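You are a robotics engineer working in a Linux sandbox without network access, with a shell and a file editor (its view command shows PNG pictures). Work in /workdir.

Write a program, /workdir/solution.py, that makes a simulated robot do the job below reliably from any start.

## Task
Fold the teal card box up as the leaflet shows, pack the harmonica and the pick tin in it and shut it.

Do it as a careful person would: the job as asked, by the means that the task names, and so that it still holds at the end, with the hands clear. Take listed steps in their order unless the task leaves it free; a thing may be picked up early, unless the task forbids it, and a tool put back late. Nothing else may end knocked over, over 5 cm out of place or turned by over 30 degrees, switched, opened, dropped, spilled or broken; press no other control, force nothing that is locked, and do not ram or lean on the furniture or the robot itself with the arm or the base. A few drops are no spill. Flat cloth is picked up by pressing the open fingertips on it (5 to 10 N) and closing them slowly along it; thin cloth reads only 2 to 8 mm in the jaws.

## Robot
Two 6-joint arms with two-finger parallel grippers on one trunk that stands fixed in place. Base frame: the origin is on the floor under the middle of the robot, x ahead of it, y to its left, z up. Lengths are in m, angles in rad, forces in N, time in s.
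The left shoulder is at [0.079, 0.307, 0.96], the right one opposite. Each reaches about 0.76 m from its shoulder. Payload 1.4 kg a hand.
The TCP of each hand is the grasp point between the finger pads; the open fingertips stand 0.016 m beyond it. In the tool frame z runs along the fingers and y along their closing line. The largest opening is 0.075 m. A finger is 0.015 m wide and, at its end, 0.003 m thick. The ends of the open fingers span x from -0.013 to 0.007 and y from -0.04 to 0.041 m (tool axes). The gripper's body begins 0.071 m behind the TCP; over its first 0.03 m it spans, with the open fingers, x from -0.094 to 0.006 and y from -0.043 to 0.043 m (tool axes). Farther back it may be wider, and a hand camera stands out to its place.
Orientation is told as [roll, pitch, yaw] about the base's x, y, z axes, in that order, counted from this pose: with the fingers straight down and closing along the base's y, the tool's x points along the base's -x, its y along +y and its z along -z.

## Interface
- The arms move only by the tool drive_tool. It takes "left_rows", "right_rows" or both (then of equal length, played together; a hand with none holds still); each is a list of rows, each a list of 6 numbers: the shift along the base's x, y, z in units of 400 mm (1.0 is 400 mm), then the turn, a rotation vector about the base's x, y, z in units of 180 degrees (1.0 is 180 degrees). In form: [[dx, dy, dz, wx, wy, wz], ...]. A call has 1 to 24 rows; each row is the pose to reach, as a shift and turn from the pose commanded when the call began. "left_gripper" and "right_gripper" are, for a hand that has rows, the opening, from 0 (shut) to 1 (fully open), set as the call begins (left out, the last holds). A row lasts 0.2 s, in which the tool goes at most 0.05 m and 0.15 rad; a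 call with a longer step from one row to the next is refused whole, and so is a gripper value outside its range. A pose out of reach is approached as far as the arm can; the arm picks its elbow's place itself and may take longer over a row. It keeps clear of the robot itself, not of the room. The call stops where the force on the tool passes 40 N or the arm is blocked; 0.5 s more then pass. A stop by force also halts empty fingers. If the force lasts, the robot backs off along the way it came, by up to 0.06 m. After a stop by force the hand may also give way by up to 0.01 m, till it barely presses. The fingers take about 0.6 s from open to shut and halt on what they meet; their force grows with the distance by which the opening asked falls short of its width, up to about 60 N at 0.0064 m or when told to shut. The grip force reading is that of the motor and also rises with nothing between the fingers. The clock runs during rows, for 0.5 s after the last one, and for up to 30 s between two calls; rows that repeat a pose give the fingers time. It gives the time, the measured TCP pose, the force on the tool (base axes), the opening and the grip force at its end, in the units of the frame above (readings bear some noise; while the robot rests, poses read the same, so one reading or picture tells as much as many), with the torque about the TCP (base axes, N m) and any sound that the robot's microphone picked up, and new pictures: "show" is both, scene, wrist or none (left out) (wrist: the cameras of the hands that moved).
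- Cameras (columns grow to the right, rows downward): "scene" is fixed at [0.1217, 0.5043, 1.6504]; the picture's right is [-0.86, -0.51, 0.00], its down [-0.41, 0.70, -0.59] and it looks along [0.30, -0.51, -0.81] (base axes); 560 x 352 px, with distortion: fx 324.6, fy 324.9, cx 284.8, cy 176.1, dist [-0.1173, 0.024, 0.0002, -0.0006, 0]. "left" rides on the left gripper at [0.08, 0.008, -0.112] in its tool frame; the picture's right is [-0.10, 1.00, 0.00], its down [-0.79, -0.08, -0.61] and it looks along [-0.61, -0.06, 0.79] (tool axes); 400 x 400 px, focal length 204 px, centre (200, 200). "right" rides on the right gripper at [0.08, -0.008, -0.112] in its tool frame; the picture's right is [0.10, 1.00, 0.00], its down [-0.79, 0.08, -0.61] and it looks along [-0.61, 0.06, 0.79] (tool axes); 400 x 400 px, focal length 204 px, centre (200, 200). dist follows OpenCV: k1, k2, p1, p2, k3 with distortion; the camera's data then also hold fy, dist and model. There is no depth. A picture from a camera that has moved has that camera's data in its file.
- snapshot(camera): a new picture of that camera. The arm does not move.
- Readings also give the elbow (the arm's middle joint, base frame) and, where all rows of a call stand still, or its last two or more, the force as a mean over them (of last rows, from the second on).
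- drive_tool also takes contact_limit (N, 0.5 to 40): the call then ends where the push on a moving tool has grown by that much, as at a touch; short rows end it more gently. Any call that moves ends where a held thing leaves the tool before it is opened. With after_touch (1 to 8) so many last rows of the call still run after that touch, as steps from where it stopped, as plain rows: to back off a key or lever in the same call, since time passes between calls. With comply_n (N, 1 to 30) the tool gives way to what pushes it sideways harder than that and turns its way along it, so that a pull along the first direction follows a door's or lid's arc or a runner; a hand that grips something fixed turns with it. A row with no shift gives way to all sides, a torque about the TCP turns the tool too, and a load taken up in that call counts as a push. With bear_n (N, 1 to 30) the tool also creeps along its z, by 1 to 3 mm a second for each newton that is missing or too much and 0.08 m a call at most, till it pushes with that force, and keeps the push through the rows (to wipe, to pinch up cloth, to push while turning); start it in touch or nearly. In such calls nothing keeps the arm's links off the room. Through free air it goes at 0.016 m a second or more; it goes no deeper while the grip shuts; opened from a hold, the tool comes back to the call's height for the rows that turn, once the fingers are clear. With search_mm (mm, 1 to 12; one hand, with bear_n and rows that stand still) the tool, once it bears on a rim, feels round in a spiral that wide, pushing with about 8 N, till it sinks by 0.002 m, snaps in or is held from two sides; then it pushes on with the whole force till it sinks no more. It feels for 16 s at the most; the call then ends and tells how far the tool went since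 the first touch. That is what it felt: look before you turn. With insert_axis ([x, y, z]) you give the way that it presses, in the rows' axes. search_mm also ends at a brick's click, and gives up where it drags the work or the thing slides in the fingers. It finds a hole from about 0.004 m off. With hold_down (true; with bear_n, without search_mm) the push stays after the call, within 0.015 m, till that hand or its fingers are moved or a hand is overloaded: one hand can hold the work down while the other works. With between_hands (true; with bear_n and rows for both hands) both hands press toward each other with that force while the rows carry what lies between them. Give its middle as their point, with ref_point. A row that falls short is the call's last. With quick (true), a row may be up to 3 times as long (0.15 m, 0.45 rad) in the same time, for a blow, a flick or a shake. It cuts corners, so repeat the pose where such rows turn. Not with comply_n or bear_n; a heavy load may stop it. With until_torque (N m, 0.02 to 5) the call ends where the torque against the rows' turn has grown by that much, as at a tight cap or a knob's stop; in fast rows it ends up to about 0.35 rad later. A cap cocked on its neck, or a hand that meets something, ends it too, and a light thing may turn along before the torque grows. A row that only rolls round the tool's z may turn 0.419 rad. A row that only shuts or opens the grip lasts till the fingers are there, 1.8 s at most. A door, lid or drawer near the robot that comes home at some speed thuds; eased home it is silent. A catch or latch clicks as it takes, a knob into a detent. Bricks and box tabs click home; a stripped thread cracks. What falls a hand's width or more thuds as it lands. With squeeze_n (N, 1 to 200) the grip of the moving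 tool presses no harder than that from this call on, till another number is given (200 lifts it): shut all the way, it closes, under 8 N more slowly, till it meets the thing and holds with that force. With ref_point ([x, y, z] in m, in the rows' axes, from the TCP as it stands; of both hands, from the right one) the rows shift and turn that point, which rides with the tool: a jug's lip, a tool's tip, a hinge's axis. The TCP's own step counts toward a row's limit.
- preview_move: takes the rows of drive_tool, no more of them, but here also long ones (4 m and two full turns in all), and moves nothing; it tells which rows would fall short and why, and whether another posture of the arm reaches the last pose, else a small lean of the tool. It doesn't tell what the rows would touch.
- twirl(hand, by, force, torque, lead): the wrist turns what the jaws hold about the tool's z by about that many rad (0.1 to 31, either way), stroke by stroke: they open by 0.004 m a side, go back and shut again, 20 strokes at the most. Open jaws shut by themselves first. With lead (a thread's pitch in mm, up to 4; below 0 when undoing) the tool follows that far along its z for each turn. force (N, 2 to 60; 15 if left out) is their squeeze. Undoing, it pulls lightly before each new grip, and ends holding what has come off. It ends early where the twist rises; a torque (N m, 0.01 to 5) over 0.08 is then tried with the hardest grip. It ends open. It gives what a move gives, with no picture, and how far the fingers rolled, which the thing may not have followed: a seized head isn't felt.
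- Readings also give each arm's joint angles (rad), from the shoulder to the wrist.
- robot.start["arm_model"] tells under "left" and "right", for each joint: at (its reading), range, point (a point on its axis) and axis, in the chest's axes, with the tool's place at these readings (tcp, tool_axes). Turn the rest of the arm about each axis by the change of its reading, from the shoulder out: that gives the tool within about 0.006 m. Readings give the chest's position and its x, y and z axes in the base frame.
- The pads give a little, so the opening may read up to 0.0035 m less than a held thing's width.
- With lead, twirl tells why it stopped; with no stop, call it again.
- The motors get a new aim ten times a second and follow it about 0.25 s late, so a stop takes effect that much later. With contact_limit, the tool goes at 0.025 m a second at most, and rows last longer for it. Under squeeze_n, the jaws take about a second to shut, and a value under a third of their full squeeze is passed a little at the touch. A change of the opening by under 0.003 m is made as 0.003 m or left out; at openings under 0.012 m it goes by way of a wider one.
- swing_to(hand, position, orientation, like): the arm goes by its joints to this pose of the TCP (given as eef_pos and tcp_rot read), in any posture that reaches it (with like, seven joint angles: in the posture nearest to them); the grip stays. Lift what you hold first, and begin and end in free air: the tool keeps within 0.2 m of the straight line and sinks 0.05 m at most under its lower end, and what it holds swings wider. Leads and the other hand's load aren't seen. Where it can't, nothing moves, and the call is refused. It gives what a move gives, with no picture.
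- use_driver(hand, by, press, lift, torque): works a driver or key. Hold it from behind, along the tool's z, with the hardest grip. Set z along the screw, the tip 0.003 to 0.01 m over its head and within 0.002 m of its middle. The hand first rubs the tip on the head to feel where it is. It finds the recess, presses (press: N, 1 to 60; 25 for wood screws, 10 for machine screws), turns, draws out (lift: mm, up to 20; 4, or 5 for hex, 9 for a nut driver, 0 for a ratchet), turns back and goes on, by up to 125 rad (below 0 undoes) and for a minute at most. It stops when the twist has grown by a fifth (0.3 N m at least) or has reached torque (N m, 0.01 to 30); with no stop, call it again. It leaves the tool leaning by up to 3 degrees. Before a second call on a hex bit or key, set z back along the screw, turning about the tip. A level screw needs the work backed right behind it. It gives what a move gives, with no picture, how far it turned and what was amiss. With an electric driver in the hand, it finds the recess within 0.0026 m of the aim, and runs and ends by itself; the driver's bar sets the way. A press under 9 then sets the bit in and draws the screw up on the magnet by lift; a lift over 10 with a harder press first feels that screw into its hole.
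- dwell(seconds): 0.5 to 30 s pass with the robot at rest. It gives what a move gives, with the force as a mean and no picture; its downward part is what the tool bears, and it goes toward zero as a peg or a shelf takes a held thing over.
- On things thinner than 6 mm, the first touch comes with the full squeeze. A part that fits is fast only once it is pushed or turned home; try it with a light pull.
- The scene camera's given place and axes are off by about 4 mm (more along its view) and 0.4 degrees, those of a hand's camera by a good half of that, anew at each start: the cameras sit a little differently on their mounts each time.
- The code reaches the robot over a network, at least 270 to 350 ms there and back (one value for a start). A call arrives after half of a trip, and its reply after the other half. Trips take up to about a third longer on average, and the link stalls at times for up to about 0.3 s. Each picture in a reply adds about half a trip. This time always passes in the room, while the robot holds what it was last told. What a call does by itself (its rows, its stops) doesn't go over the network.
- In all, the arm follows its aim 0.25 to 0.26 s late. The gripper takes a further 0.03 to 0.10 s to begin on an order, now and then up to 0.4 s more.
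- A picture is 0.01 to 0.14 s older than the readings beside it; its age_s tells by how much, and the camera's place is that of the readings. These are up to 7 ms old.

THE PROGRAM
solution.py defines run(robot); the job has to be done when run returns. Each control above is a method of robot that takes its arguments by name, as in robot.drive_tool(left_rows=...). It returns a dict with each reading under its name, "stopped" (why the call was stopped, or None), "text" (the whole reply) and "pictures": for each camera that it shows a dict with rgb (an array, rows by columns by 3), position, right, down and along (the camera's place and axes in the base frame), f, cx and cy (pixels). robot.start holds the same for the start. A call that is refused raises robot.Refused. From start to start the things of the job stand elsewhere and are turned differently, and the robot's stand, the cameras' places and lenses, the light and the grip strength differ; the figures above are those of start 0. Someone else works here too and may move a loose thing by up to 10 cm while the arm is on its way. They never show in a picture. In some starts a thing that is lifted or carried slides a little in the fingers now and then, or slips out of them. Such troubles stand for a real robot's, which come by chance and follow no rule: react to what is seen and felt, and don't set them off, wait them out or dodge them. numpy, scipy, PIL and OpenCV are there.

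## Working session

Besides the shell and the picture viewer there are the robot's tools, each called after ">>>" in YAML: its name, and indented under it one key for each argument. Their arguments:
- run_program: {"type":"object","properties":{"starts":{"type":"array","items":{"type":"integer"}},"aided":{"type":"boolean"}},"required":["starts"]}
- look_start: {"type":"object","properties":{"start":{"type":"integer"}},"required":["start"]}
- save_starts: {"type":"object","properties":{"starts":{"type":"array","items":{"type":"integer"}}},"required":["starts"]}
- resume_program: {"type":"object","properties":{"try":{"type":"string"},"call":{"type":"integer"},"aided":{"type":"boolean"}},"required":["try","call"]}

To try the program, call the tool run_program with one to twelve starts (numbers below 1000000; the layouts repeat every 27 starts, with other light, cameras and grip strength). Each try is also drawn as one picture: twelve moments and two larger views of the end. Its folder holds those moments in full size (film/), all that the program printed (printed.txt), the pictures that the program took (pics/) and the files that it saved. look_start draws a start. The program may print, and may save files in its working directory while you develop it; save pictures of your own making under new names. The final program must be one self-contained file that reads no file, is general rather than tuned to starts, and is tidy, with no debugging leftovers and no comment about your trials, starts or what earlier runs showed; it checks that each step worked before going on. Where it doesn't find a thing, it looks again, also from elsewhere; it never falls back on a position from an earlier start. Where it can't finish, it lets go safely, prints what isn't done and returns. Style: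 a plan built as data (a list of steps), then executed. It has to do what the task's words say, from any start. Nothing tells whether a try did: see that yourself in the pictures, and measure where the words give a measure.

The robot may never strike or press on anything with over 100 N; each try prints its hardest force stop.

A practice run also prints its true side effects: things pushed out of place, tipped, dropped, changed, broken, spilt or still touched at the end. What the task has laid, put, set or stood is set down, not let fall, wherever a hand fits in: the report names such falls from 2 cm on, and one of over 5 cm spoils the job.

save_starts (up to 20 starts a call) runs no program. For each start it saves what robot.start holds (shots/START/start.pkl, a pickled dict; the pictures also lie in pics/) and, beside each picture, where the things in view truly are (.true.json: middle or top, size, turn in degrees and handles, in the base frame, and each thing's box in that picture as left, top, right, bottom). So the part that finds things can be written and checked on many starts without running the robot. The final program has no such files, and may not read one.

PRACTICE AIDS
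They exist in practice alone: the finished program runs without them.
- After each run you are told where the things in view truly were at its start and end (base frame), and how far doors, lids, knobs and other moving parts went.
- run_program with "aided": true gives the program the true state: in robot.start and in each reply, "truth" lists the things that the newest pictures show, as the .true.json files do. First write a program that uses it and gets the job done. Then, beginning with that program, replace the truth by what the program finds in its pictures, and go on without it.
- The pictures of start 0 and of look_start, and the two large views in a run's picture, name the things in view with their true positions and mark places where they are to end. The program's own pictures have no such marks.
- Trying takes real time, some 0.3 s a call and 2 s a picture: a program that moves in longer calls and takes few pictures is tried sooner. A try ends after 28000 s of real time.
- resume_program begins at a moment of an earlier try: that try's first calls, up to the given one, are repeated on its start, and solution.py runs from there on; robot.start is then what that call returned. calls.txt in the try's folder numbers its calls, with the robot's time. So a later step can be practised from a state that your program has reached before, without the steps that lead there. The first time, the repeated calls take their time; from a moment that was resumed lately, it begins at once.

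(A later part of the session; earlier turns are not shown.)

```bash
cd /workdir; cat v/p3_sight.py v/p4_job.py
```

```text
# ---------------------------------------------------------------- pictures

def cuboid(xs, ys, zs):
    return vec([(x, y, z) for x in xs for y in ys for z in zs]) / 1000


def hand_hulls(width):
    """Convex pieces that cover a gripper, in its tool axes."""
    half = width * 500
    hulls = [cuboid((-90, 6), (-41, 41), (-71, -100)), cuboid((-75, -12), (-31, 31), (-105, -250))]
    for sign in (1, -1):
        cuts = [cuboid((back, 6), (sign * half, sign * (half + thick)), (z,))
                for back, thick, z in ((-10, 3, 16), (-24, 9, -15), (-45, 21, -48), (-85, 23, -71))]
        hulls += [np.r_[a, b] for a, b in zip(cuts, cuts[1:])]
        hulls.append(cuboid((-85, 6), (0, sign * (half + 23)), (-71, -80)))
    return hulls


CAMERA_HULLS = [cuboid((68, 92), (-20, 20), (-124, -100)),
                np.r_[cuboid((70, 78), (-12, 12), (-118, -110)), cuboid((-14, -12), (-5, 5), (-140, -130))]]
Camera = namedtuple('Camera', 'place axes')


def sample(image, pixels):
    return map_coordinates(image, [pixels[..., 1] - 0.5, pixels[..., 0] - 0.5], order=1, cval=np.nan)


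class View:
    """A picture, where it was taken from, and which of its pixels the robot hides."""

    def __init__(self, name, picture, reading):
        self.name, self.picture, self.reading = name, picture, reading
        axes = np.c_[picture['right'], picture['down'], picture['along']]
        self.given = self.camera = Camera(vec(picture['position']), Rotation.from_matrix(axes).as_matrix())
        self.rgb = rgb = picture['rgb'].astype('f4')
        teal = (rgb[..., 1:].mean(-1) - rgb[..., 0]) / (rgb.mean(-1) + 20)
        self.teal = cv2.GaussianBlur(teal, (0, 0), 0.6)
        self.light = cv2.GaussianBlur(np.log(rgb[..., 1:].mean(-1) + 8), (0, 0), 0.6)
        self.hidden = np.maximum(*[self.arm_mask(hand) for hand in HANDS]).astype('f4')

    def arm_mask(self, hand):
        pose, own = read_pose(self.reading, hand), hand == self.name
        hulls = hand_hulls(self.reading[hand + '_width']) + ([] if own else CAMERA_HULLS)
        hulls = [hull @ pose.rot.T + pose.point for hull in hulls]
        if not own:
            joints = [pose.point + pose.rot @ [-0.044, 0, -0.24], vec(self.reading[hand + '_elbow']),
                      vec([0.07, -0.3 * SIDE[hand], 0.93])]
            link = cuboid(*[(-45, 45)] * 3)
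            hulls += [np.r_[a + link, b + link] for a, b in zip(joints, joints[1:])]
        mask = np.zeros(self.teal.shape, 'u1')
        for hull in hulls:
            depth = (hull - self.given.place) @ self.given.axes[:, 2] - 0.01
            front, behind = hull[depth >= 0], hull[depth < 0]
            share = depth[depth >= 0, None] / (depth[depth >= 0, None] - depth[depth < 0])
            cut = front[:, None] + (behind - front[:, None]) * share[..., None]
            if len(front):
                pixels = np.clip(self.project(np.r_[front, cut.reshape(-1, 3)], self.given), -8000, 8000)
                cv2.fillConvexPoly(mask, cv2.convexHull(np.round(pixels).astype(np.int32)), 1)
        margin = 9 if own else 5 if self.name == 'scene' else 19
        return cv2.dilate(mask, np.ones((margin, margin), 'u1'))

    def project(self, points, camera=None):
        camera, picture = camera or self.camera, self.picture
        local = (points - camera.place) @ camera.axes
        plane = local[..., :2] / np.maximum(local[..., 2:], 1e-3)
        if 'dist' in picture:
            k1, k2, _, _, k3 = picture['dist']
            square = np.minimum((plane ** 2).sum(-1, keepdims=True), 2)
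            plane = plane * (1 + k1 * square + k2 * square ** 2 + k3 * square ** 3)
        return plane * [picture['f'], picture.get('fy', picture['f'])] + [picture['cx'], picture['cy']]

    def at(self, image, pixels):
        """An image's values at pixels; NaN outside it and where the robot is in the way."""
        return np.where(sample(self.hidden, pixels) == 0, sample(image, pixels), np.nan)

    def nudged(self, change):
        """The camera shifted by change[:3] and turned by change[3:], a hand's about its fingertips."""
        place, axes = self.camera
        centre, rot = place + axes[:, 2] * self.lever(), turn(change[3:])
        return Camera(centre + rot @ (place - centre) + change[:3], rot @ axes)

    def lever(self):
        return 0 if self.name == 'scene' else 0.14


# ---------------------------------------------------------------- finding the box

TEAL = 0.2
Edges = namedtuple('Edges', 'points owners pixels normals against_card')


def search(views, state, span, turns):
    """The state with the box shifted and turned to where the views show the most of it as teal."""
    grid, rim = 0.005, 56
    inner = (EDGE - 0.004 * EDGE_NORMAL)[::3]
    points = placed(panel_frames(np.r_[0, 0, 0, state[3:]]), inner, EDGE_OWNER[::3])
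    levels = np.round((points[:, 2] - TABLE) / 0.008).astype(int)
    reach = int(span / grid)
    cells = np.mgrid[-reach - rim:reach + rim + 1, -reach - rim:reach + rim + 1].transpose(1, 2, 0)
    maps = {}
    for level in set(levels):
        plane = np.dstack([state[:2] + cells * grid, np.full(cells.shape[:2], TABLE + level * 0.008)])
        maps[level] = sum(np.nan_to_num(np.clip((view.at(view.teal, view.project(plane)) - TEAL) * 12, -1.5, 1))
                          for view in views).astype('f4')
    best, size = (-np.inf, state), 2 * reach + 1
    for yaw in state[2] + np.radians(turns):
        corners = np.round(points @ turn([0, 0, yaw])[:2].T / grid).astype(int) + rim
        score = sum(maps[level][i:i + size, j:j + size] for level, (i, j) in zip(levels, corners))
        if score.max() > best[0]:
            shift = (vec(np.unravel_index(score.argmax(), score.shape)) - reach) * grid
            best = score.max(), np.r_[state[:2] + shift, yaw, state[3:]]
    return best[1]


def visible_edges(state, view, camera):
    """The edge samples that should show in a view."""
    frames = rots, _ = panel_frames(state)
    outward, face = np.einsum('nij,nj->ni', rots[EDGE_OWNER], EDGE_NORMAL), rots[EDGE_OWNER, :, 2]
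    sight = placed(frames, EDGE, EDGE_OWNER) - camera.place
    distance, rays = norm(sight), unit(sight)
    facing = (rays * face).sum(1)
    local = EDGE - np.outer(np.sign(facing), [0, 0, THICKNESS / 2])
    points, tangent = placed(frames, local, EDGE_OWNER), np.cross(face, outward)
    pixels = view.project(points, camera)
    normals = unit((view.project(points + tangent / 1000, camera) - pixels)[:, ::-1] * [1, -1])
    normals *= np.sign(((view.project(points + outward / 1000, camera) - pixels) * normals).sum(1))[:, None]
    inside = (pixels > 3).all(1) & (pixels < vec(view.teal.shape[::-1]) - 3).all(1)
    k = np.flatnonzero(inside & (sample(view.hidden, pixels) == 0) & (abs(facing) > 0.12))
    aside = unit(np.cross(tangent[k], rays[k]))
    aside *= np.sign((aside * outward[k]).sum(1))[:, None] / view.picture['f']
    within, near, far = [cast(frames, camera.place, rays[k] + aside * pixel) for pixel in (-1, 1.5, 3)]
    beyond = np.minimum(near, far)
    within[np.arange(len(k)), EDGE_OWNER[k]] = beyond[np.arange(len(k)), EDGE_OWNER[k]] = np.inf
    gap = beyond.min(1) - distance[k]
    flush = (abs((rots[beyond.argmin(1), :, 2] * face[k]).sum(1)) > 0.93) & (gap < 0.012)
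    keep = (within.min(1) > distance[k] - 0.0015) & ~flush & (gap > -0.012)
    k = k[keep]
    return Edges(local[k], EDGE_OWNER[k], pixels[k], normals[k], np.isfinite(gap[keep]))


def match(view, edges, reach):
    """How far along its normal each edge sample finds an edge in the picture, and how clearly."""
    steps = np.arange(-reach - 1, reach + 1.01, 0.25)
    pixels = edges.pixels[:, None] + edges.normals[:, None] * steps[:, None]
    teal, light = view.at(view.teal, pixels), sample(view.light, pixels)
    border = (teal[:, :-8] - teal[:, 8:]) / 0.3 * (teal[:, :-8] > 0.15)
    shade = abs(light[:, :-8] - light[:, 8:]) / 0.25 * (np.minimum(teal[:, :-8], teal[:, 8:]) > TEAL)
    strength = np.nan_to_num(np.where(edges.against_card[:, None], np.fmax(border, shade), border))
    steps = steps[4:-4]
    best = (strength * np.exp(-0.5 * (steps / (1.2 * reach)) ** 2)).argmax(1)
    weight = np.clip((strength[np.arange(len(best)), best] - 0.3) / 0.4, 0, 1) * (best > 0) * (best < len(steps) - 1)
    return steps[best], weight


Fit = namedtuple('Fit', 'state cameras information merit share doubtful')


def fit(views, state, spread, camera_spread, reaches):
    """Fits the box's state and the views' cameras to the edges in the pictures.

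    The spreads tell how far each may be off. The result weighs the edge samples found against those
    missed, gives the share of the outline that was found, and names the panels that fit badly.
    """
    size = len(state)
    prior = np.r_[state, np.zeros(6 * len(views))]
    stiffness = np.r_[spread, np.tile(np.repeat(camera_spread, 3), len(views))] ** -2.0
    guess = prior.copy()
    for reach in reaches:
        parts = []
        nearby = [panel_frames(guess[:size] + change) for change in np.r_[np.zeros((1, size)), np.eye(size) * 1e-5]]
        for index, view in enumerate(views):
            first = size + 6 * index
            change = guess[first:first + 6]
            camera = view.nudged(change)
            edges = visible_edges(guess[:size], view, camera)
            offsets, weights = match(view, edges, reach)
            points = [placed(frames, edges.points, edges.owners) for frames in nearby]
            moved = ([view.project(p, camera) for p in points[1:]]
                     + [view.project(points[0], view.nudged(change + e)) for e in np.eye(6) * 1e-5])
            jacobian = np.zeros((len(offsets), len(guess)))
            jacobian[:, np.r_[:size, first:first + 6]] = ((vec(moved) - edges.pixels) * edges.normals).sum(2).T / 1e-5
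            parts.append((offsets, weights, jacobian, edges.owners, edges.against_card))
        offsets, weights, jacobian, owners, faint = [np.concatenate(part) for part in zip(*parts)]
        weights = weights * np.where(faint, 0.5, 1)
        step = np.zeros(len(guess))
        for scale in np.geomspace(reach, max(0.6, reach / 5), 7):
            robust = weights / (1 + ((offsets - jacobian @ step) / scale) ** 2) / max(1.5, scale) ** 2
            information = jacobian.T @ (jacobian * robust[:, None]) + np.diag(stiffness)
            step = np.linalg.solve(information, jacobian.T @ (robust * offsets) - (guess - prior) * stiffness)
        guess = guess + step
    in_place = (weights > 0) & (abs(offsets - jacobian @ step) < 1.5)
    cameras = [view.nudged(change) for view, change in zip(views, guess[size:].reshape(-1, 6))]
    seen, found = [np.bincount(chosen, minlength=len(NAMES)) for chosen in (owners, owners[in_place])]
    doubtful = [name for index, name in enumerate(NAMES) if index and 3 * found[index] < 2 * seen[index] - 10]
    merit = np.where(in_place, 1, np.where(faint, -0.25, -2)).sum()
    return Fit(guess[:size], cameras, information, merit, in_place[~faint].sum() / max((~faint).sum(), 80), doubtful)


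def fit_camera(view, state, rough):
    """Fits one view's camera to the flat blank; if that is only roughly known, finds it in the view first."""
    if rough:
        state = search([view], state, 0.04, range(-9, 10, 3))
    return fit([view], state, np.full(len(state), 1e-6), (0.012, 0.06), (12, 8, 5, 3, 2)[not rough:])


def misplaced_pixels(view, camera, state):
    """The number of pixels that are teal outside the box's silhouette, or not teal inside it."""
    silhouette = np.zeros(view.teal.shape, 'u1')
    for rot, shift, panel in zip(*panel_frames(state), PANELS.values()):
        corners = view.project(vec(panel.outline) / 1000 @ rot[:, :2].T + shift, camera)
        cv2.fillConvexPoly(silhouette, np.clip(corners, -8000, 8000).astype(np.int32), 1)
    differs = (silhouette != (view.teal > TEAL)) & (view.hidden == 0)
    return cv2.erode(differs.astype('u1'), np.ones((3, 3), 'u1')).sum()


def recognise(views, before, outcomes, span, turns):
    """The best fit of the box after a step, whose outcomes are sets of angles, the likeliest first."""
    def judged(state, loose):
        fixed = LOCKED if is_standing(state) else {}
        spread = np.r_[0.01, 0.01, 0.05, [1e-4 if name in fixed else 0.1 if name in loose else 0.04 for name in SLOT]]
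        result = fit(views, refolded(state, fixed), spread, (0.0016, 0.006), (10, 7, 5, 3, 2))
        wrong = sum(misplaced_pixels(view, camera, result.state) for view, camera in zip(views, result.cameras))
        return result._replace(merit=result.merit - wrong / 20,
                               doubtful=[name for name in result.doubtful if name not in fixed])

    tried = [judged(search(views, refolded(before, angles), span, turns), angles) for angles in [*outcomes, {}]]
    best = max(tried, key=lambda result: result.merit + 20 * (result is tried[0]))
    for _ in range(4):
        best = judged(best.state, best.doubtful)
        suspects = sorted(best.doubtful, key=lambda name: not any(name in angles for angles in outcomes))
        rivals = [judged(refolded(best.state, {panel: angle}), [panel])
                  for panel in suspects[:2] if best.share > 0.5 for angle in range(-45, 100, 20)]
        rivals = [rival for rival in rivals if rival.merit > best.merit + 20]
        if not rivals:
            break
        best = max(rivals, key=lambda rival: rival.merit)
    return best


# ---------------------------------------------------------------- finding the harmonica and the pick tin

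def brass(rgb):
    return np.minimum(rgb[..., 1], 1.2 * rgb[..., 0]) - rgb[..., 2] - np.maximum(0, rgb[..., 0] - 1.5 * rgb[..., 1])


def red(rgb):
    return rgb[..., 0] - rgb[..., 1:].max(-1)


# rim: the height of its outline; in_box: X and Y of its place, and the heading of the hand that lays it there
Kind = namedtuple('Kind', 'hand length width rim tint least_score in_box')
KINDS = {'harmonica': Kind('left', 0.1, 0.027, 0.014, brass, 0.42, (-23, 13, -155)),
         'pick tin': Kind('right', 0.05, 0.05, 0.017, red, 0.6, (45, -6, -40))}
Thing = namedtuple('Thing', 'xy heading')


def outline_of(kind):
    """Points around a thing that lies along x, and their outward normals."""
    if kind.length == kind.width:
        normals = vec(cos_sin(np.arange(0, 360, 12))).T
        return normals * kind.width / 2, normals
    points = ([(x * kind.length, kind.width / 2) for x in np.linspace(-0.45, 0.45, 10)]
              + [(kind.length / 2, y * kind.width) for y in np.linspace(-0.35, 0.35, 6)])
    normals = [(0, 1)] * 10 + [(1, 0)] * 6
    return np.r_[points, -vec(points)], np.r_[normals, -vec(normals)]


def scan_for(view, kind, centre, span, grid, headings):
    """The place near a centre where a thing's outline shows best, and how well it does."""
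    reach, rim = int(span / grid), int(0.065 / grid)
    cells = np.mgrid[-reach - rim:reach + rim + 1, -reach - rim:reach + rim + 1].transpose(1, 2, 0)
    pixels = view.project(np.dstack([centre + cells * grid, np.full(cells.shape[:2], TABLE + kind.rim)]))
    rgb = np.dstack([view.at(channel, pixels) for channel in view.rgb.transpose(2, 0, 1)]).astype('f4')
    rgb = cv2.GaussianBlur(rgb, (0, 0), 0.001 / grid)
    light = rgb.mean(-1) + 20
    maps = np.stack([np.log(light) / 0.3, np.clip(kind.tint(rgb) / light / 0.35, 0, 2)])
    best, size = (-np.inf, None), 2 * reach + 1
    for heading in headings:
        points, normals = [part @ rot_z(heading)[:2, :2].T for part in outline_of(kind)]
        score = np.zeros((size, size), 'f4')
        for corners in np.round((points[:, None] + normals[:, None] * [[-0.002], [0.003], [0.008]]) / grid).astype(int):
            inner, outer, beyond = [maps[:, i:i + size, j:j + size] for i, j in corners + rim]
            edge = 0.4 * np.minimum(abs(inner[0] - outer[0]), 1) + np.clip(inner[1] - outer[1], -1, 1)
            score += np.nan_to_num(edge - 0.3 * np.minimum(abs(outer - beyond).sum(0), 1)) / len(points)
        if score.max() > best[0]:
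            shift = (vec(np.unravel_index(score.argmax(), score.shape)) - reach) * grid
            best = score.max(), Thing(centre + shift, heading)
    return best


def spot_thing(view, kind, centre, span):
    is_long = kind.length > kind.width
    _, rough = scan_for(view, kind, centre, span, 0.002, range(0, 180, 5) if is_long else [0])
    return scan_for(view, kind, rough.xy, 0.005, 0.0005, rough.heading + np.arange(-4, 5) if is_long else [0])


# ---------------------------------------------------------------- what the robot knows

def level_tool(heading):
    """Fingers straight down, the hand's camera standing out toward a heading."""
    c, s = cos_sin(heading)
    return vec([[c, s, 0], [s, -c, 0], [0, 0, -1]])


def tool(hand, lean=0, to=0, roll=0):
    """A hand's orientation in the box frame.

    Its camera stands toward the bearing `roll` and its wrist leans toward the bearing `to`.
    Bearing 0 is the box's front, and 90 the hand's own side.
    """
    return leaning(rot_z(to * SIDE[hand]) @ [0, -1, 0], lean) @ level_tool(roll * SIDE[hand] - 90)


def on_table(xy, height=0):
    return vec([xy[0], xy[1], TABLE + height])


FACING = rot_z(-90)  # the box frame's axes when the box's front faces the robot
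SURVEY = {hand: Pose(on_table((0.41, -0.2 * SIDE[hand]), 0.22), FACING @ tool(hand, 5, 0, 10)) for hand in HANDS}
ASIDE = {hand: Pose(on_table((0.32, -0.34 * SIDE[hand]), 0.18), DOWN) for hand in HANDS}
LOOKOUTS = [(0.41, 0.24, 10), (0.49, 0.22, 0), (0.4, 0.3, 50), (0.36, 0.15, -20), (0.4, 0.06, 0)]  # x, y, roll
# lean, to, roll, and the fingertips' place: ahead of the box, to the hand's side of it, above it
CALIBRATION = [(15, 40, 0, -40, 20, 95), (25, 70, 60, 0, 50, 75), (25, 60, 110, 0, 50, 65),
               (30, 90, 30, -40, 60, 105), (8, 40, 60, -40, 70, 65), (20, 20, -50, -50, 10, 75)]


class Job(Hands):
    """The hands, together with what the cameras have shown of the box and the things."""

    def __init__(self, robot):
        super().__init__(robot)
        self.box = None
        self.things = {}
        self.bends = {}  # how far each side was last bent over
        self.scene_change = np.zeros(6)

    def angle(self, panel):
        return np.degrees(self.box[SLOT[panel]])

    def axes(self):
        return turn([0, 0, self.box[2]])

    def at(self, x, y, z, rot, force=NO_FORCE, spot=TIP):
        """The pose that is given in the box frame."""
        axes = self.axes()
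        return Pose(on_table(self.box) + axes @ [x, y, z] / 1000, axes @ rot, axes @ force, spot)

    def in_box(self, point):
        return (point - on_table(self.box)) @ self.axes() * 1000

    def tip(self, hand, spot=TIP):
        return self.in_box(self.true_pose(hand, spot).point)

    def go(self, hand, *way, grip=None, **options):
        self.move({hand: way}, None if grip is None else {hand: grip}, **options)

    def corrected(self, view, offset, mount):
        """A hand camera's true pose, by its arm's joint offsets and its place on the mount."""
        change, shift = self.arm[view.name].correction(read_joints(view.reading, view.name), offset)
        place = view.given.place + read_pose(view.reading, view.name).rot @ mount
        return Camera(change @ place + shift, change @ view.given.axes)

    def correct(self, view):
        if view.name == 'scene':
            view.camera = Camera(view.given.place + self.scene_change[:3], turn(self.scene_change[3:]) @ view.given.axes)
        else:
            view.camera = self.corrected(view, self.arm[view.name].offset, self.arm[view.name].mount)
        return view

    def view(self, camera):
        return self.correct(View(camera, self.call('snapshot', camera=camera)['pictures'][camera], self.reading))

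    def survey(self):
        """Pictures of the whole table, from both hands and from the fixed camera."""
        for hand in HANDS:
            self.swing(hand, SURVEY[hand])
        self.grip(dict.fromkeys(HANDS, 0), hold=1)
        return [self.view(camera) for camera in (*HANDS, 'scene')]

    def calibration_views(self):
        views, centre = [], np.clip(self.box[:2], (0.41, -0.05), (0.45, 0.05))
        for hand in HANDS:
            self.swing(OTHER[hand], ASIDE[OTHER[hand]])
            for lean, to, roll, ahead, aside, above in CALIBRATION:
                point = on_table(centre + vec([ahead, -aside * SIDE[hand]]) / 1000, above / 1000)
                if self.swing(hand, Pose(point, FACING @ tool(hand, lean, to, roll))):
                    views.append(self.view(hand))
        self.swing('right', ASIDE['right'])
        return views + [self.view('scene')]

    def calibrate(self, views):
        """Finds the arms' joint offsets and the flat blank's place together; tells the views that fit."""
        for rough in (True, False):
            sightings = []
            for view in map(self.correct, views):
                result = fit_camera(view, self.box, rough)
                if result.share > 0.7:
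                    slack = np.repeat((1e-4, 1e-4) if view.name == 'scene' else (0.0016, 0.005), 3)
                    covariance = np.linalg.inv(result.information[-6:, -6:] * 4) + np.diag(slack ** 2)
                    weight = np.linalg.cholesky(np.linalg.inv(covariance)).T
                    sightings.append((view, result.state, result.cameras[0], weight))
            start = self.box[:3].copy()
            spread = np.r_[0.05, 0.05, 0.1, ([0.025] * 6 + [0.0025] * 3) * 2, [0.003] * 3, [0.005] * 3]

            def adopt(unknowns):
                self.box[:3] = start + unknowns[:3]
                for hand, part in zip(HANDS, unknowns[3:21].reshape(2, 9)):
                    self.arm[hand].offset, self.arm[hand].mount = part[:6], part[6:]
                self.scene_change = unknowns[21:]

            def error(view, state, seen, weight):
                change, camera = turn([0, 0, self.box[2] - state[2]]), self.correct(view).camera
                place, axes = change @ (seen.place - on_table(state)) + on_table(self.box), change @ seen.axes
                shift = camera.place - place + (camera.axes[:, 2] - axes[:, 2]) * view.lever()
                return weight @ np.r_[shift, turn_of(camera.axes @ axes.T)]

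            def misfit(unknowns):
                adopt(unknowns)
                return np.concatenate([unknowns / spread, *[error(*sighting) for sighting in sightings]])

            adopt(least_squares(misfit, np.zeros(len(spread)), x_scale=0.01, loss='soft_l1', f_scale=2).x)
        self.aim = {hand: self.true_pose(hand) for hand in HANDS}
        return [sighting[0].name for sighting in sightings if norm(error(*sighting)) < 8]

    def step_aside(self, hand):
        self.go(hand, self.risen(hand, 0.13)[1], ASIDE[hand], step=0.045)

    def stand_back(self, ahead):
        """Takes both hands to where their cameras see the box from either side."""
        centre = np.clip(self.box[:2], (0.36, -0.1), (0.45, 0.1))
        poses = {hand: Pose(on_table(centre + (ahead, 0) - SIDE[hand] * vec([0.03, 0.09]), 0.18),
                            FACING @ tool(hand, 25, 80, 70)) for hand in HANDS}
        with suppress(Hitch):
            self.move({hand: [self.risen(hand, 0.11)[1], poses[hand]] for hand in HANDS}, dict.fromkeys(HANDS, 0),
                      step=0.045, hold=1)
        for hand in sorted(self.adrift):
            self.swing(hand, poses[hand])

    def look(self, outcomes=()):
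        """Finds the box again and sees which of some outcomes, each a set of angles, has come about."""
        for ahead, span, turns in ((0.03, 0.05, range(-12, 13, 3)), (0.0, 0.2, range(-60, 61, 4)),
                                   (0.06, 0.25, range(-180, 180, 4))):
            self.stand_back(ahead)
            views = [self.view(camera) for camera in HANDS]
            if self.track(views, outcomes, span, turns) > 0.75:
                return
        raise Hitch('the box cannot be made out')

    def track(self, views, outcomes, span, turns):
        result = recognise(views, self.box, outcomes, span, turns)
        if result.share > 0.75:
            self.box = result.state
        return result.share

    def spot(self, name, hand, centre, span):
        score, thing = spot_thing(self.view(hand), KINDS[name], centre, span)
        if score > KINDS[name].least_score:
            self.things[name] = thing
        return score > KINDS[name].least_score

    def find(self, name, near=None):
        """Looks for a thing: from where its hand is, if it should lie near, and then from elsewhere."""
        own = KINDS[name].hand
        if near is not None and self.spot(name, own, near.xy, 0.12):
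            return
        for hand in (own, OTHER[own]):
            self.step_aside(OTHER[hand])
            self.go(hand, self.risen(hand, 0.18)[1], grip=0)
            for x, y, roll in LOOKOUTS:
                point = on_table((x, -y * SIDE[hand]), 0.2)
                if (self.swing(hand, Pose(point, FACING @ tool(hand, 10, 20, roll)))
                        and self.spot(name, hand, vec([0.45, -0.2 * SIDE[hand]]), 0.28)):
                    return
        self.things.pop(name, None)
        raise Hitch(f'the {name} is not to be seen')

    def let_go(self):
        """Eases off, opens the fingers and takes both hands up."""
        for attempt in (partial(self.move, {hand: self.risen(hand)[:1] for hand in HANDS}),
                        partial(self.grip, {hand: min(1, self.width(hand) / MAX_OPENING + 0.35) for hand in HANDS}),
                        partial(self.move, {hand: self.risen(hand, 0.13) for hand in HANDS})):
            try:
                attempt()
            except (Hitch, self.robot.Refused):
                self.adrift.update(HANDS)
```

```bash
cd /workdir; sed -n 1,300p v/p5_steps.py
```

```text
# ---------------------------------------------------------------- laying the blank in place

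WORK_PLACE = vec([0.412, 0, -np.pi / 2])  # while the walls are folded
LID_PLACE = vec([0.365, 0, -np.pi / 2])  # while the lid's edges are folded and the box is packed
SHUT_PLACE = vec([0.385, -0.02, 0])  # while the lid is shut
PRESS_SPOTS = [vec([side * x, y, 0]) / 1000 for side in (-1, 1)
               for x, y in ((111, -82), (110, 80), (99, 164), (55, -135), (45, 226))]


def find_blank(job):
    views = job.survey()
    guesses = [search(views, flat_blank(0.45, 0, 0), 0.25, range(yaw, yaw + 60, 4)) for yaw in range(0, 360, 60)]
    job.box = max(guesses, key=lambda guess: sum(fit_camera(view, guess, True).merit for view in views))
    names = job.calibrate(views + job.calibration_views())
    if min(map(names.count, HANDS)) < 4:
        job.box = None


def on_blank(place, point):
    return on_table(place) + turn([0, 0, place[2]]) @ point


def next_place(place, share=1):
    """Where one stroke, or a share of it, takes the blank on its way to the work place."""
    middle = on_blank(place, BLANK_MIDDLE)
    middle = middle + (on_blank(WORK_PLACE, BLANK_MIDDLE) - middle) * share
    yaw = place[2] + np.clip(wrap(WORK_PLACE[2] - place[2], 2 * np.pi), -0.75, 0.75) * share
    return np.r_[(middle - turn([0, 0, yaw]) @ BLANK_MIDDLE)[:2], yaw]


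def to_shoulder(hand, point):
    return vec([0.06, -0.3 * SIDE[hand]]) - point[:2]


def heading_of(direction):
    return np.degrees(np.arctan2(direction[1], direction[0]))


def reaching(hand, point, force=NO_FORCE):
    """A fingertip pose that comes easily to an arm."""
    toward = to_shoulder(hand, point)
    lean = np.interp(norm(toward), (0.35, 0.58), (15, 33))
    return Pose(point, leaning(toward, lean) @ level_tool(heading_of(toward)), force)


def plan_stroke(place):
    """The two fingertips' tracks for the longest stroke that both arms can make."""
    for share in (1.2, 1, 0.8, 0.6, 0.4, 0.25):
        places = [next_place(place, share * k / 4) for k in range(5)]
        tracks = [vec([on_blank(p, spot) for p in places]) for spot in PRESS_SPOTS]
        usable = {hand: [track for track in tracks if track[:, 0].min() > 0.305 and norm(track[-1] - track[0]) < 0.15
                         and max(norm(to_shoulder(hand, point)) for point in track) < 0.575] for hand in HANDS}
        pairs = [(left, right) for left in usable['left'] for right in usable['right']
                 if (left - right)[:, 1].min() > 0.11 and norm(left - right).min() > 0.17]
        if pairs:
            return dict(zip(HANDS, max(pairs, key=lambda pair: (pair[0] - pair[1])[:, 1].min())))
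    raise Hitch('the blank is out of reach')


def slide_blank(job):
    """Slides the blank toward the work place under two fingertips pressed on its small panels."""
    tracks, press = plan_stroke(job.box[:3]), vec([0, 0, -5])
    for hand, track in tracks.items():
        tracks[hand] = track - unit(track[1] - track[0]) * min(0.008, 0.1 * norm(track[-1] - track[0]))
    job.move({hand: [reaching(hand, track[0] + [0, 0, z]) for z in (0.06, 0.01)] for hand, track in tracks.items()},
             dict.fromkeys(HANDS, 0), step=0.045)
    job.move({hand: [reaching(hand, track[0], press)] for hand, track in tracks.items()}, step=0.007)
    job.move({hand: [reaching(hand, b, press + 2.5 * unit(b - a)) for a, b in zip(track, track[1:])]
              for hand, track in tracks.items()}, step=0.015)
    job.settle(*HANDS)
    before, after = [vec(points) for points in ([tracks[hand][0] for hand in HANDS], [job.aim[hand].point for hand in HANDS])]
    job.move({hand: job.risen(hand, 0.05) for hand in HANDS})
    change = 0.8 * wrap(heading_of(after[0] - after[1]) - heading_of(before[0] - before[1]))
    centre = before.mean(0) + 0.8 * (after - before).mean(0) + rot_z(change) @ (on_table(job.box) - before.mean(0))
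    job.box[:3] = centre[0], centre[1], job.box[2] + np.radians(change)


def lies_at(job, place, shift=0.014, degrees=5):
    return norm(job.box[:2] - place[:2]) < shift and abs(wrap(np.degrees(job.box[2] - place[2]))) < degrees


# ---------------------------------------------------------------- the walls

SHUT_EAR = 74


def pressing(job, x, y, force, rot):
    """The way down onto the flat card, to hold it there."""
    return [job.at(x, y, z, rot) for z in (75, 14, 0)] + [job.at(x, y, 0, rot, (0, 0, -force))]


def shift_box(job, place):
    """Slides the open box back to a place under two fingertips pressed on its base."""
    def ways():
        return {hand: pressing(job, SIDE[hand] * 54, 0, 5, tool(hand, 20, 90)) for hand in HANDS}

    job.move(ways(), dict.fromkeys(HANDS, 0))
    start = job.box[:3].copy()
    change = np.r_[place[:2] - start[:2], wrap(place[2] - start[2], 2 * np.pi)]
    for share in (0.5, 1.05):
        job.box[:3] = start + change * share
        job.move({hand: way[-1:] for hand, way in ways().items()}, step=0.015)
    job.settle(*HANDS)
    job.move({hand: job.risen(hand) for hand in HANDS})


def fold_side(job, hand):
    """Pries a side's edge off the table, gets under it and folds it well over, as card springs back."""
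    side, other, panel = SIDE[hand], OTHER[hand], hand + ' side'
    finger, start = fingertip(-side * 0.5), job.angle(hand + ' side')

    def at(x, z, lean, outward=0, upward=0):
        return job.at(side * x, 0, z, tool(hand, lean, 90), (side * outward, 0, upward), finger)

    def arc(angle, radius, lean, along=0, inward=0):
        c, s = cos_sin(angle)
        return at(86.5 + radius * c, radius * s, lean, -inward * c - along * s, along * c - inward * s)

    job.move({other: pressing(job, -side * 20, 0, 17, tool(other, 25, 80)), hand: [at(150, 70, 12), at(148, 25, 12)]},
             {other: 0, hand: 0.5})
    if start < 9:
        job.go(hand, at(147, 8, 8), at(146, 0, 8), at(146, 0, 8, 0, -7), step=0.02)
        held_at = job.true_pose(other).point
        job.go(hand, at(132, 0, 8, -13, -7), step=0.012)
        job.go(hand, arc(5, 45, 8, 3, 13), arc(15, 45, 8, 4.5, 13), arc(28, 45, 8, 5.5, 13), step=0.025)
        for lift in (7, 8.5, 10):
            if job.tip(hand, finger)[2] < 22:
                job.go(hand, arc(28, 45, 8, lift, 13))
        job.box[:2] += (job.true_pose(other).point - held_at)[:2]  # the prying has slid the blank a little
        job.go(hand, arc(25, 47, 8), at(150, 30, 15))
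    job.go(hand, at(149, 10, 25), at(148, 0, 25), at(146, 0, 25, 0, -3), at(130, 0, 25, -4, -2), step=0.015)
    job.go(hand, arc(15, 44, 25, 2.5, 4), arc(30, 44, 35, 2.5, 2), arc(50, 43, 40, 2.5), step=0.02)
    end = job.bends[panel] = min(168, job.bends[panel] + (87 - start) / 0.7) if start > 74 else 160
    job.go(hand, *[arc(angle, radius, 40, 2.5) for angle, radius in ((70, 41), (90, 39), (110, 38), (130, 38), (end, 38))])
    job.steer({hand: unit(job.aim[hand].force)})
    job.grip({hand: 0.5}, hold=8)
    job.go(hand, arc(125, 40, 40), arc(95, 40, 40), arc(70, 43, 40), at(130, 45, 35), at(135, 85, 25))
    job.go(other, *job.risen(other))


def fold_ear(job, hand, ear):
    """Takes an ear between the fingers and swings it well past square."""
    side, end = SIDE[hand], -1 if 'front' in ear else 1
    hinge, start = 86.5 + 22 / np.tan(np.radians(job.angle(hand + ' side'))), job.angle(ear)

    def at(angle, z=22, hand_angle=None):
        c, s = cos_sin(angle)
        hand_angle = angle if hand_angle is None else hand_angle
        lean = np.interp(hand_angle, (20, 60), (0, 20)) if end < 0 else np.interp(hand_angle, (100, 150), (24, 0))
        rot = rot_z(side * end * hand_angle) @ rot_x(end * lean) @ tool(hand, roll=90 - 90 * end)
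        return job.at(side * (hinge - 36 * s), end * (53.3 + 36 * c), z, rot)

    first = max(start, 22) if end < 0 else start
    job.go(hand, at(start, 80, first), at(start, 22, first), grip=0.6)
    job.go(hand, at(first), grip=0.07, hold=2)
    job.go(hand, *[at(angle) for angle in np.linspace(first, 150, 7)[1:]])
    job.grip({hand: 0}, hold=10)
    job.go(hand, *[at(angle) for angle in np.linspace(150, 92, 4)[1:]], grip=0.15)
    job.go(hand, at(92, 80), grip=0.4)


def ears_of(hand):
    return hand + ' front ear', hand + ' back ear'


def fold_ears(job, hand):
    other, ears = OTHER[hand], [ear for ear in ears_of(hand) if job.angle(ear) < SHUT_EAR]
    job.go(other, *pressing(job, SIDE[other] * 50, 0, 14, tool(other, 18, 90)), grip=0)
    for ear in ears:
        fold_ear(job, hand, ear)
    job.go(other, *job.risen(other))


def tilt_box(job, wall, grasp, angles, slide, place):
    """Holds the box by both sides and tilts it over a wall, so that the table folds that wall up."""
    y, depth, lean = grasp

    def on_side(hand, radius):
        angle = job.angle(hand + ' side')
        c, s = cos_sin(angle)
        rot = rot_y(SIDE[hand] * (90 - angle)) @ rot_x(lean) @ tool(hand)
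        return job.at(SIDE[hand] * (86.5 + radius * c), y, radius * s, rot)

    job.move({hand: [on_side(hand, 90), on_side(hand, depth)] for hand in HANDS}, dict.fromkeys(HANDS, 0.4))
    job.grip(dict.fromkeys(HANDS, 0), hold=4)
    held, axes = dict(job.aim), job.axes()
    crease = on_blank(job.box, vec([*PANELS[wall].crease, 0]) / 1000)

    def tilted(hand, angle):
        change = turn(axes[:, 0] * np.radians(angle) * -PANELS[wall].axis[0])
        shift = axes @ [0, -slide * min(1, 1.5 * angle / angles[-1]), 5] / 1000
        return Pose(crease + shift + change @ (held[hand].point - crease), change @ held[hand].rot)

    job.move({hand: [tilted(hand, angle) for angle in angles] for hand in HANDS}, hold=8, carrying=True)
    back = {hand: [tilted(hand, angle) for angle in angles[-3:0:-1]] for hand in HANDS}
    job.box = refolded(np.r_[place, job.box[3:]], {hand + ' side': 89 for hand in HANDS})
    job.move({hand: back[hand] + [on_side(hand, depth + 4), on_side(hand, depth)] for hand in HANDS}, carrying=True)
    job.grip(dict.fromkeys(HANDS, 0.4))
    job.move({hand: [on_side(hand, 90)] for hand in HANDS})


def start_front_wall(job):
    tilt_box(job, 'front wall', (-8, 14, -8), (5, 15, 25, 35, 45, 52), 0, WORK_PLACE)


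FRONT = ['front wall', 'wall top', 'inner wall']
ROLL_X, ROLL_OPENING = 21, 0.72
CREASED = [dict(zip(FRONT, angles)) for angles in ((52, 42, 8), (52, 38, 28), (45, 5, 5))]
LEVEL = (90, 75, 15)  # the angles at which the inner wall lies level over the ears


def on_inner_wall(job, angles, force=0, gap=0, opening=ROLL_OPENING):
    """The right hand with one finger on the inner wall's outer face, the other out in front."""
    slopes = np.cumsum(angles)
    y, z = vec(cos_sin(slopes)) @ [47.3, 6.7, 36]
    inward = vec(cos_sin(slopes[-1])[::-1])
    tilt, lean = np.interp(slopes[-1], (150, 185), (24, 0)), np.interp(slopes[-1], (150, 200), (30, 24))
    return job.at(ROLL_X, *[-56.5 - y, z] - (1 + gap) * inward, rot_x(tilt) @ tool('right', lean, 90, 90),
                  (0, *force * inward), fingertip(-opening))


def push_inner_wall(job):
    """Holds the base, raises the front wall and pushes the inner wall over until it is about level."""
    rot, angles = tool('right', 42, 88, 90), vec([job.angle(panel) for panel in FRONT])

    def arc(angle, radius, force=0, spot=TIP):
        c, s = cos_sin(angle)
        return job.at(ROLL_X, -56.5 - radius * c, radius * s, rot, (0, force * s, force * c), spot)

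    job.move({'left': pressing(job, -32, 20, 18, tool('left', 24, 100, 58)),
              'right': [job.at(90, -150, 115, rot), job.at(ROLL_X, -168, 95, rot)]}, dict.fromkeys(HANDS, 0))
    if sum(angles) < 60:
        job.go('right', job.at(ROLL_X, -166, 16, rot), arc(14, 98, 2), arc(30, 92, 3), arc(50, 88, 2), arc(70, 88, 1),
               arc(80, 90, 1), step=0.025)
        job.go('right', arc(78, 90, spot=fingertip(-ROLL_OPENING)), grip=ROLL_OPENING)
        angles = vec([72, 5, 5])
    upright = [90, *angles[1:]]
    job.go('right', on_inner_wall(job, angles, gap=5), grip=ROLL_OPENING)
    job.go('right', *[on_inner_wall(job, way, 1) for way in np.linspace(angles, upright, 3)],
           *[on_inner_wall(job, way, 3.5) for way in np.linspace(upright, LEVEL, 6)[1:]], step=0.01, hold=1)


def crease_and_leave(job):
    """Presses the wall top's crease in and lets the wall spring back; tells how it may then stand."""
    job.go('right', on_inner_wall(job, LEVEL, 13), step=0.01, hold=4)
    job.go('right', on_inner_wall(job, LEVEL), on_inner_wall(job, (90, 50, 5)), on_inner_wall(job, (65, 45, 5), gap=8))
    job.go('right', *job.risen('right', 0.12))
    job.go('left', *job.risen('left'))
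    return CREASED


def crease_wall_top(job):
    push_inner_wall(job)
    return crease_and_leave(job)


def press_tabs_home(job):
    """The right hand's pinch holds the tabs over their slots, and eases while the left presses on the wall top."""
    rot, clicks = tool('left', 35, 90), job.clicks
    for shift in (4, 11, -3):
        job.grip({'right': 0})
        y = job.tip('right')[1] + shift
        job.go('left', *[job.at(x, y, z, rot) for x, z in ((-76, 72), (-62, 56), (-62, 49))], step=0.02)
        for force in (10, 22):
            if job.tip('left')[2] > 41:
                job.go('left', job.at(-62, y, 48, rot, (0, 0, -force)), step=0.015, hold=2)
        job.grip({'right': 0.165})
        job.go('left', job.at(-62, y, 48, rot), job.at(-76, y, 72, rot))
        if job.clicks > clicks:
            break


def lock_front_wall(job):
    """Rolls the inner wall down over the ears, pinches it to the front wall and presses its tabs home."""
    beside = job.at(-130, -30, 110, tool('left', 35, 90))
    if is_standing(job.box):
        job.go('left', beside, grip=0)
        take_front_wall(job, 'right', ROLL_X, 24)
    else:
        push_inner_wall(job)
        if job.tip('right', fingertip(-ROLL_OPENING))[2] > 55:
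            return crease_and_leave(job)
        holding = tool('left', 24, 100, 58)
        job.go('left', job.at(-32, 20, 0, holding), job.at(-42, 22, 14, holding), job.at(-72, 22, 58, holding), beside)
        for fold, force, opening in ((10, 7, 0.68), (25, 7, 0.6), (42, 6, 0.5), (55, 5, 0.4), (70, 4, 0.28)):
            pose = on_inner_wall(job, (90, 92, fold), opening=opening)
            job.go('right', pose._replace(force=vec([0, 0, -force])), grip=opening, hold=2)
        pose = on_inner_wall(job, (90, 92, 85), opening=0.14)
        job.go('right', pose._replace(force=vec([0, 0, -3])), grip=0, hold=4)
    if job.width('right') > 0.005:
        press_tabs_home(job)
    job.go('right', job.aim['right']._replace(force=NO_FORCE))
    job.grip({'right': 1})
    job.go('right', *job.risen('right', 0.09))


def start_back_wall(job):
    """Folds the back wall up, and presses down the inner wall, which the tilt can lift a little."""
```

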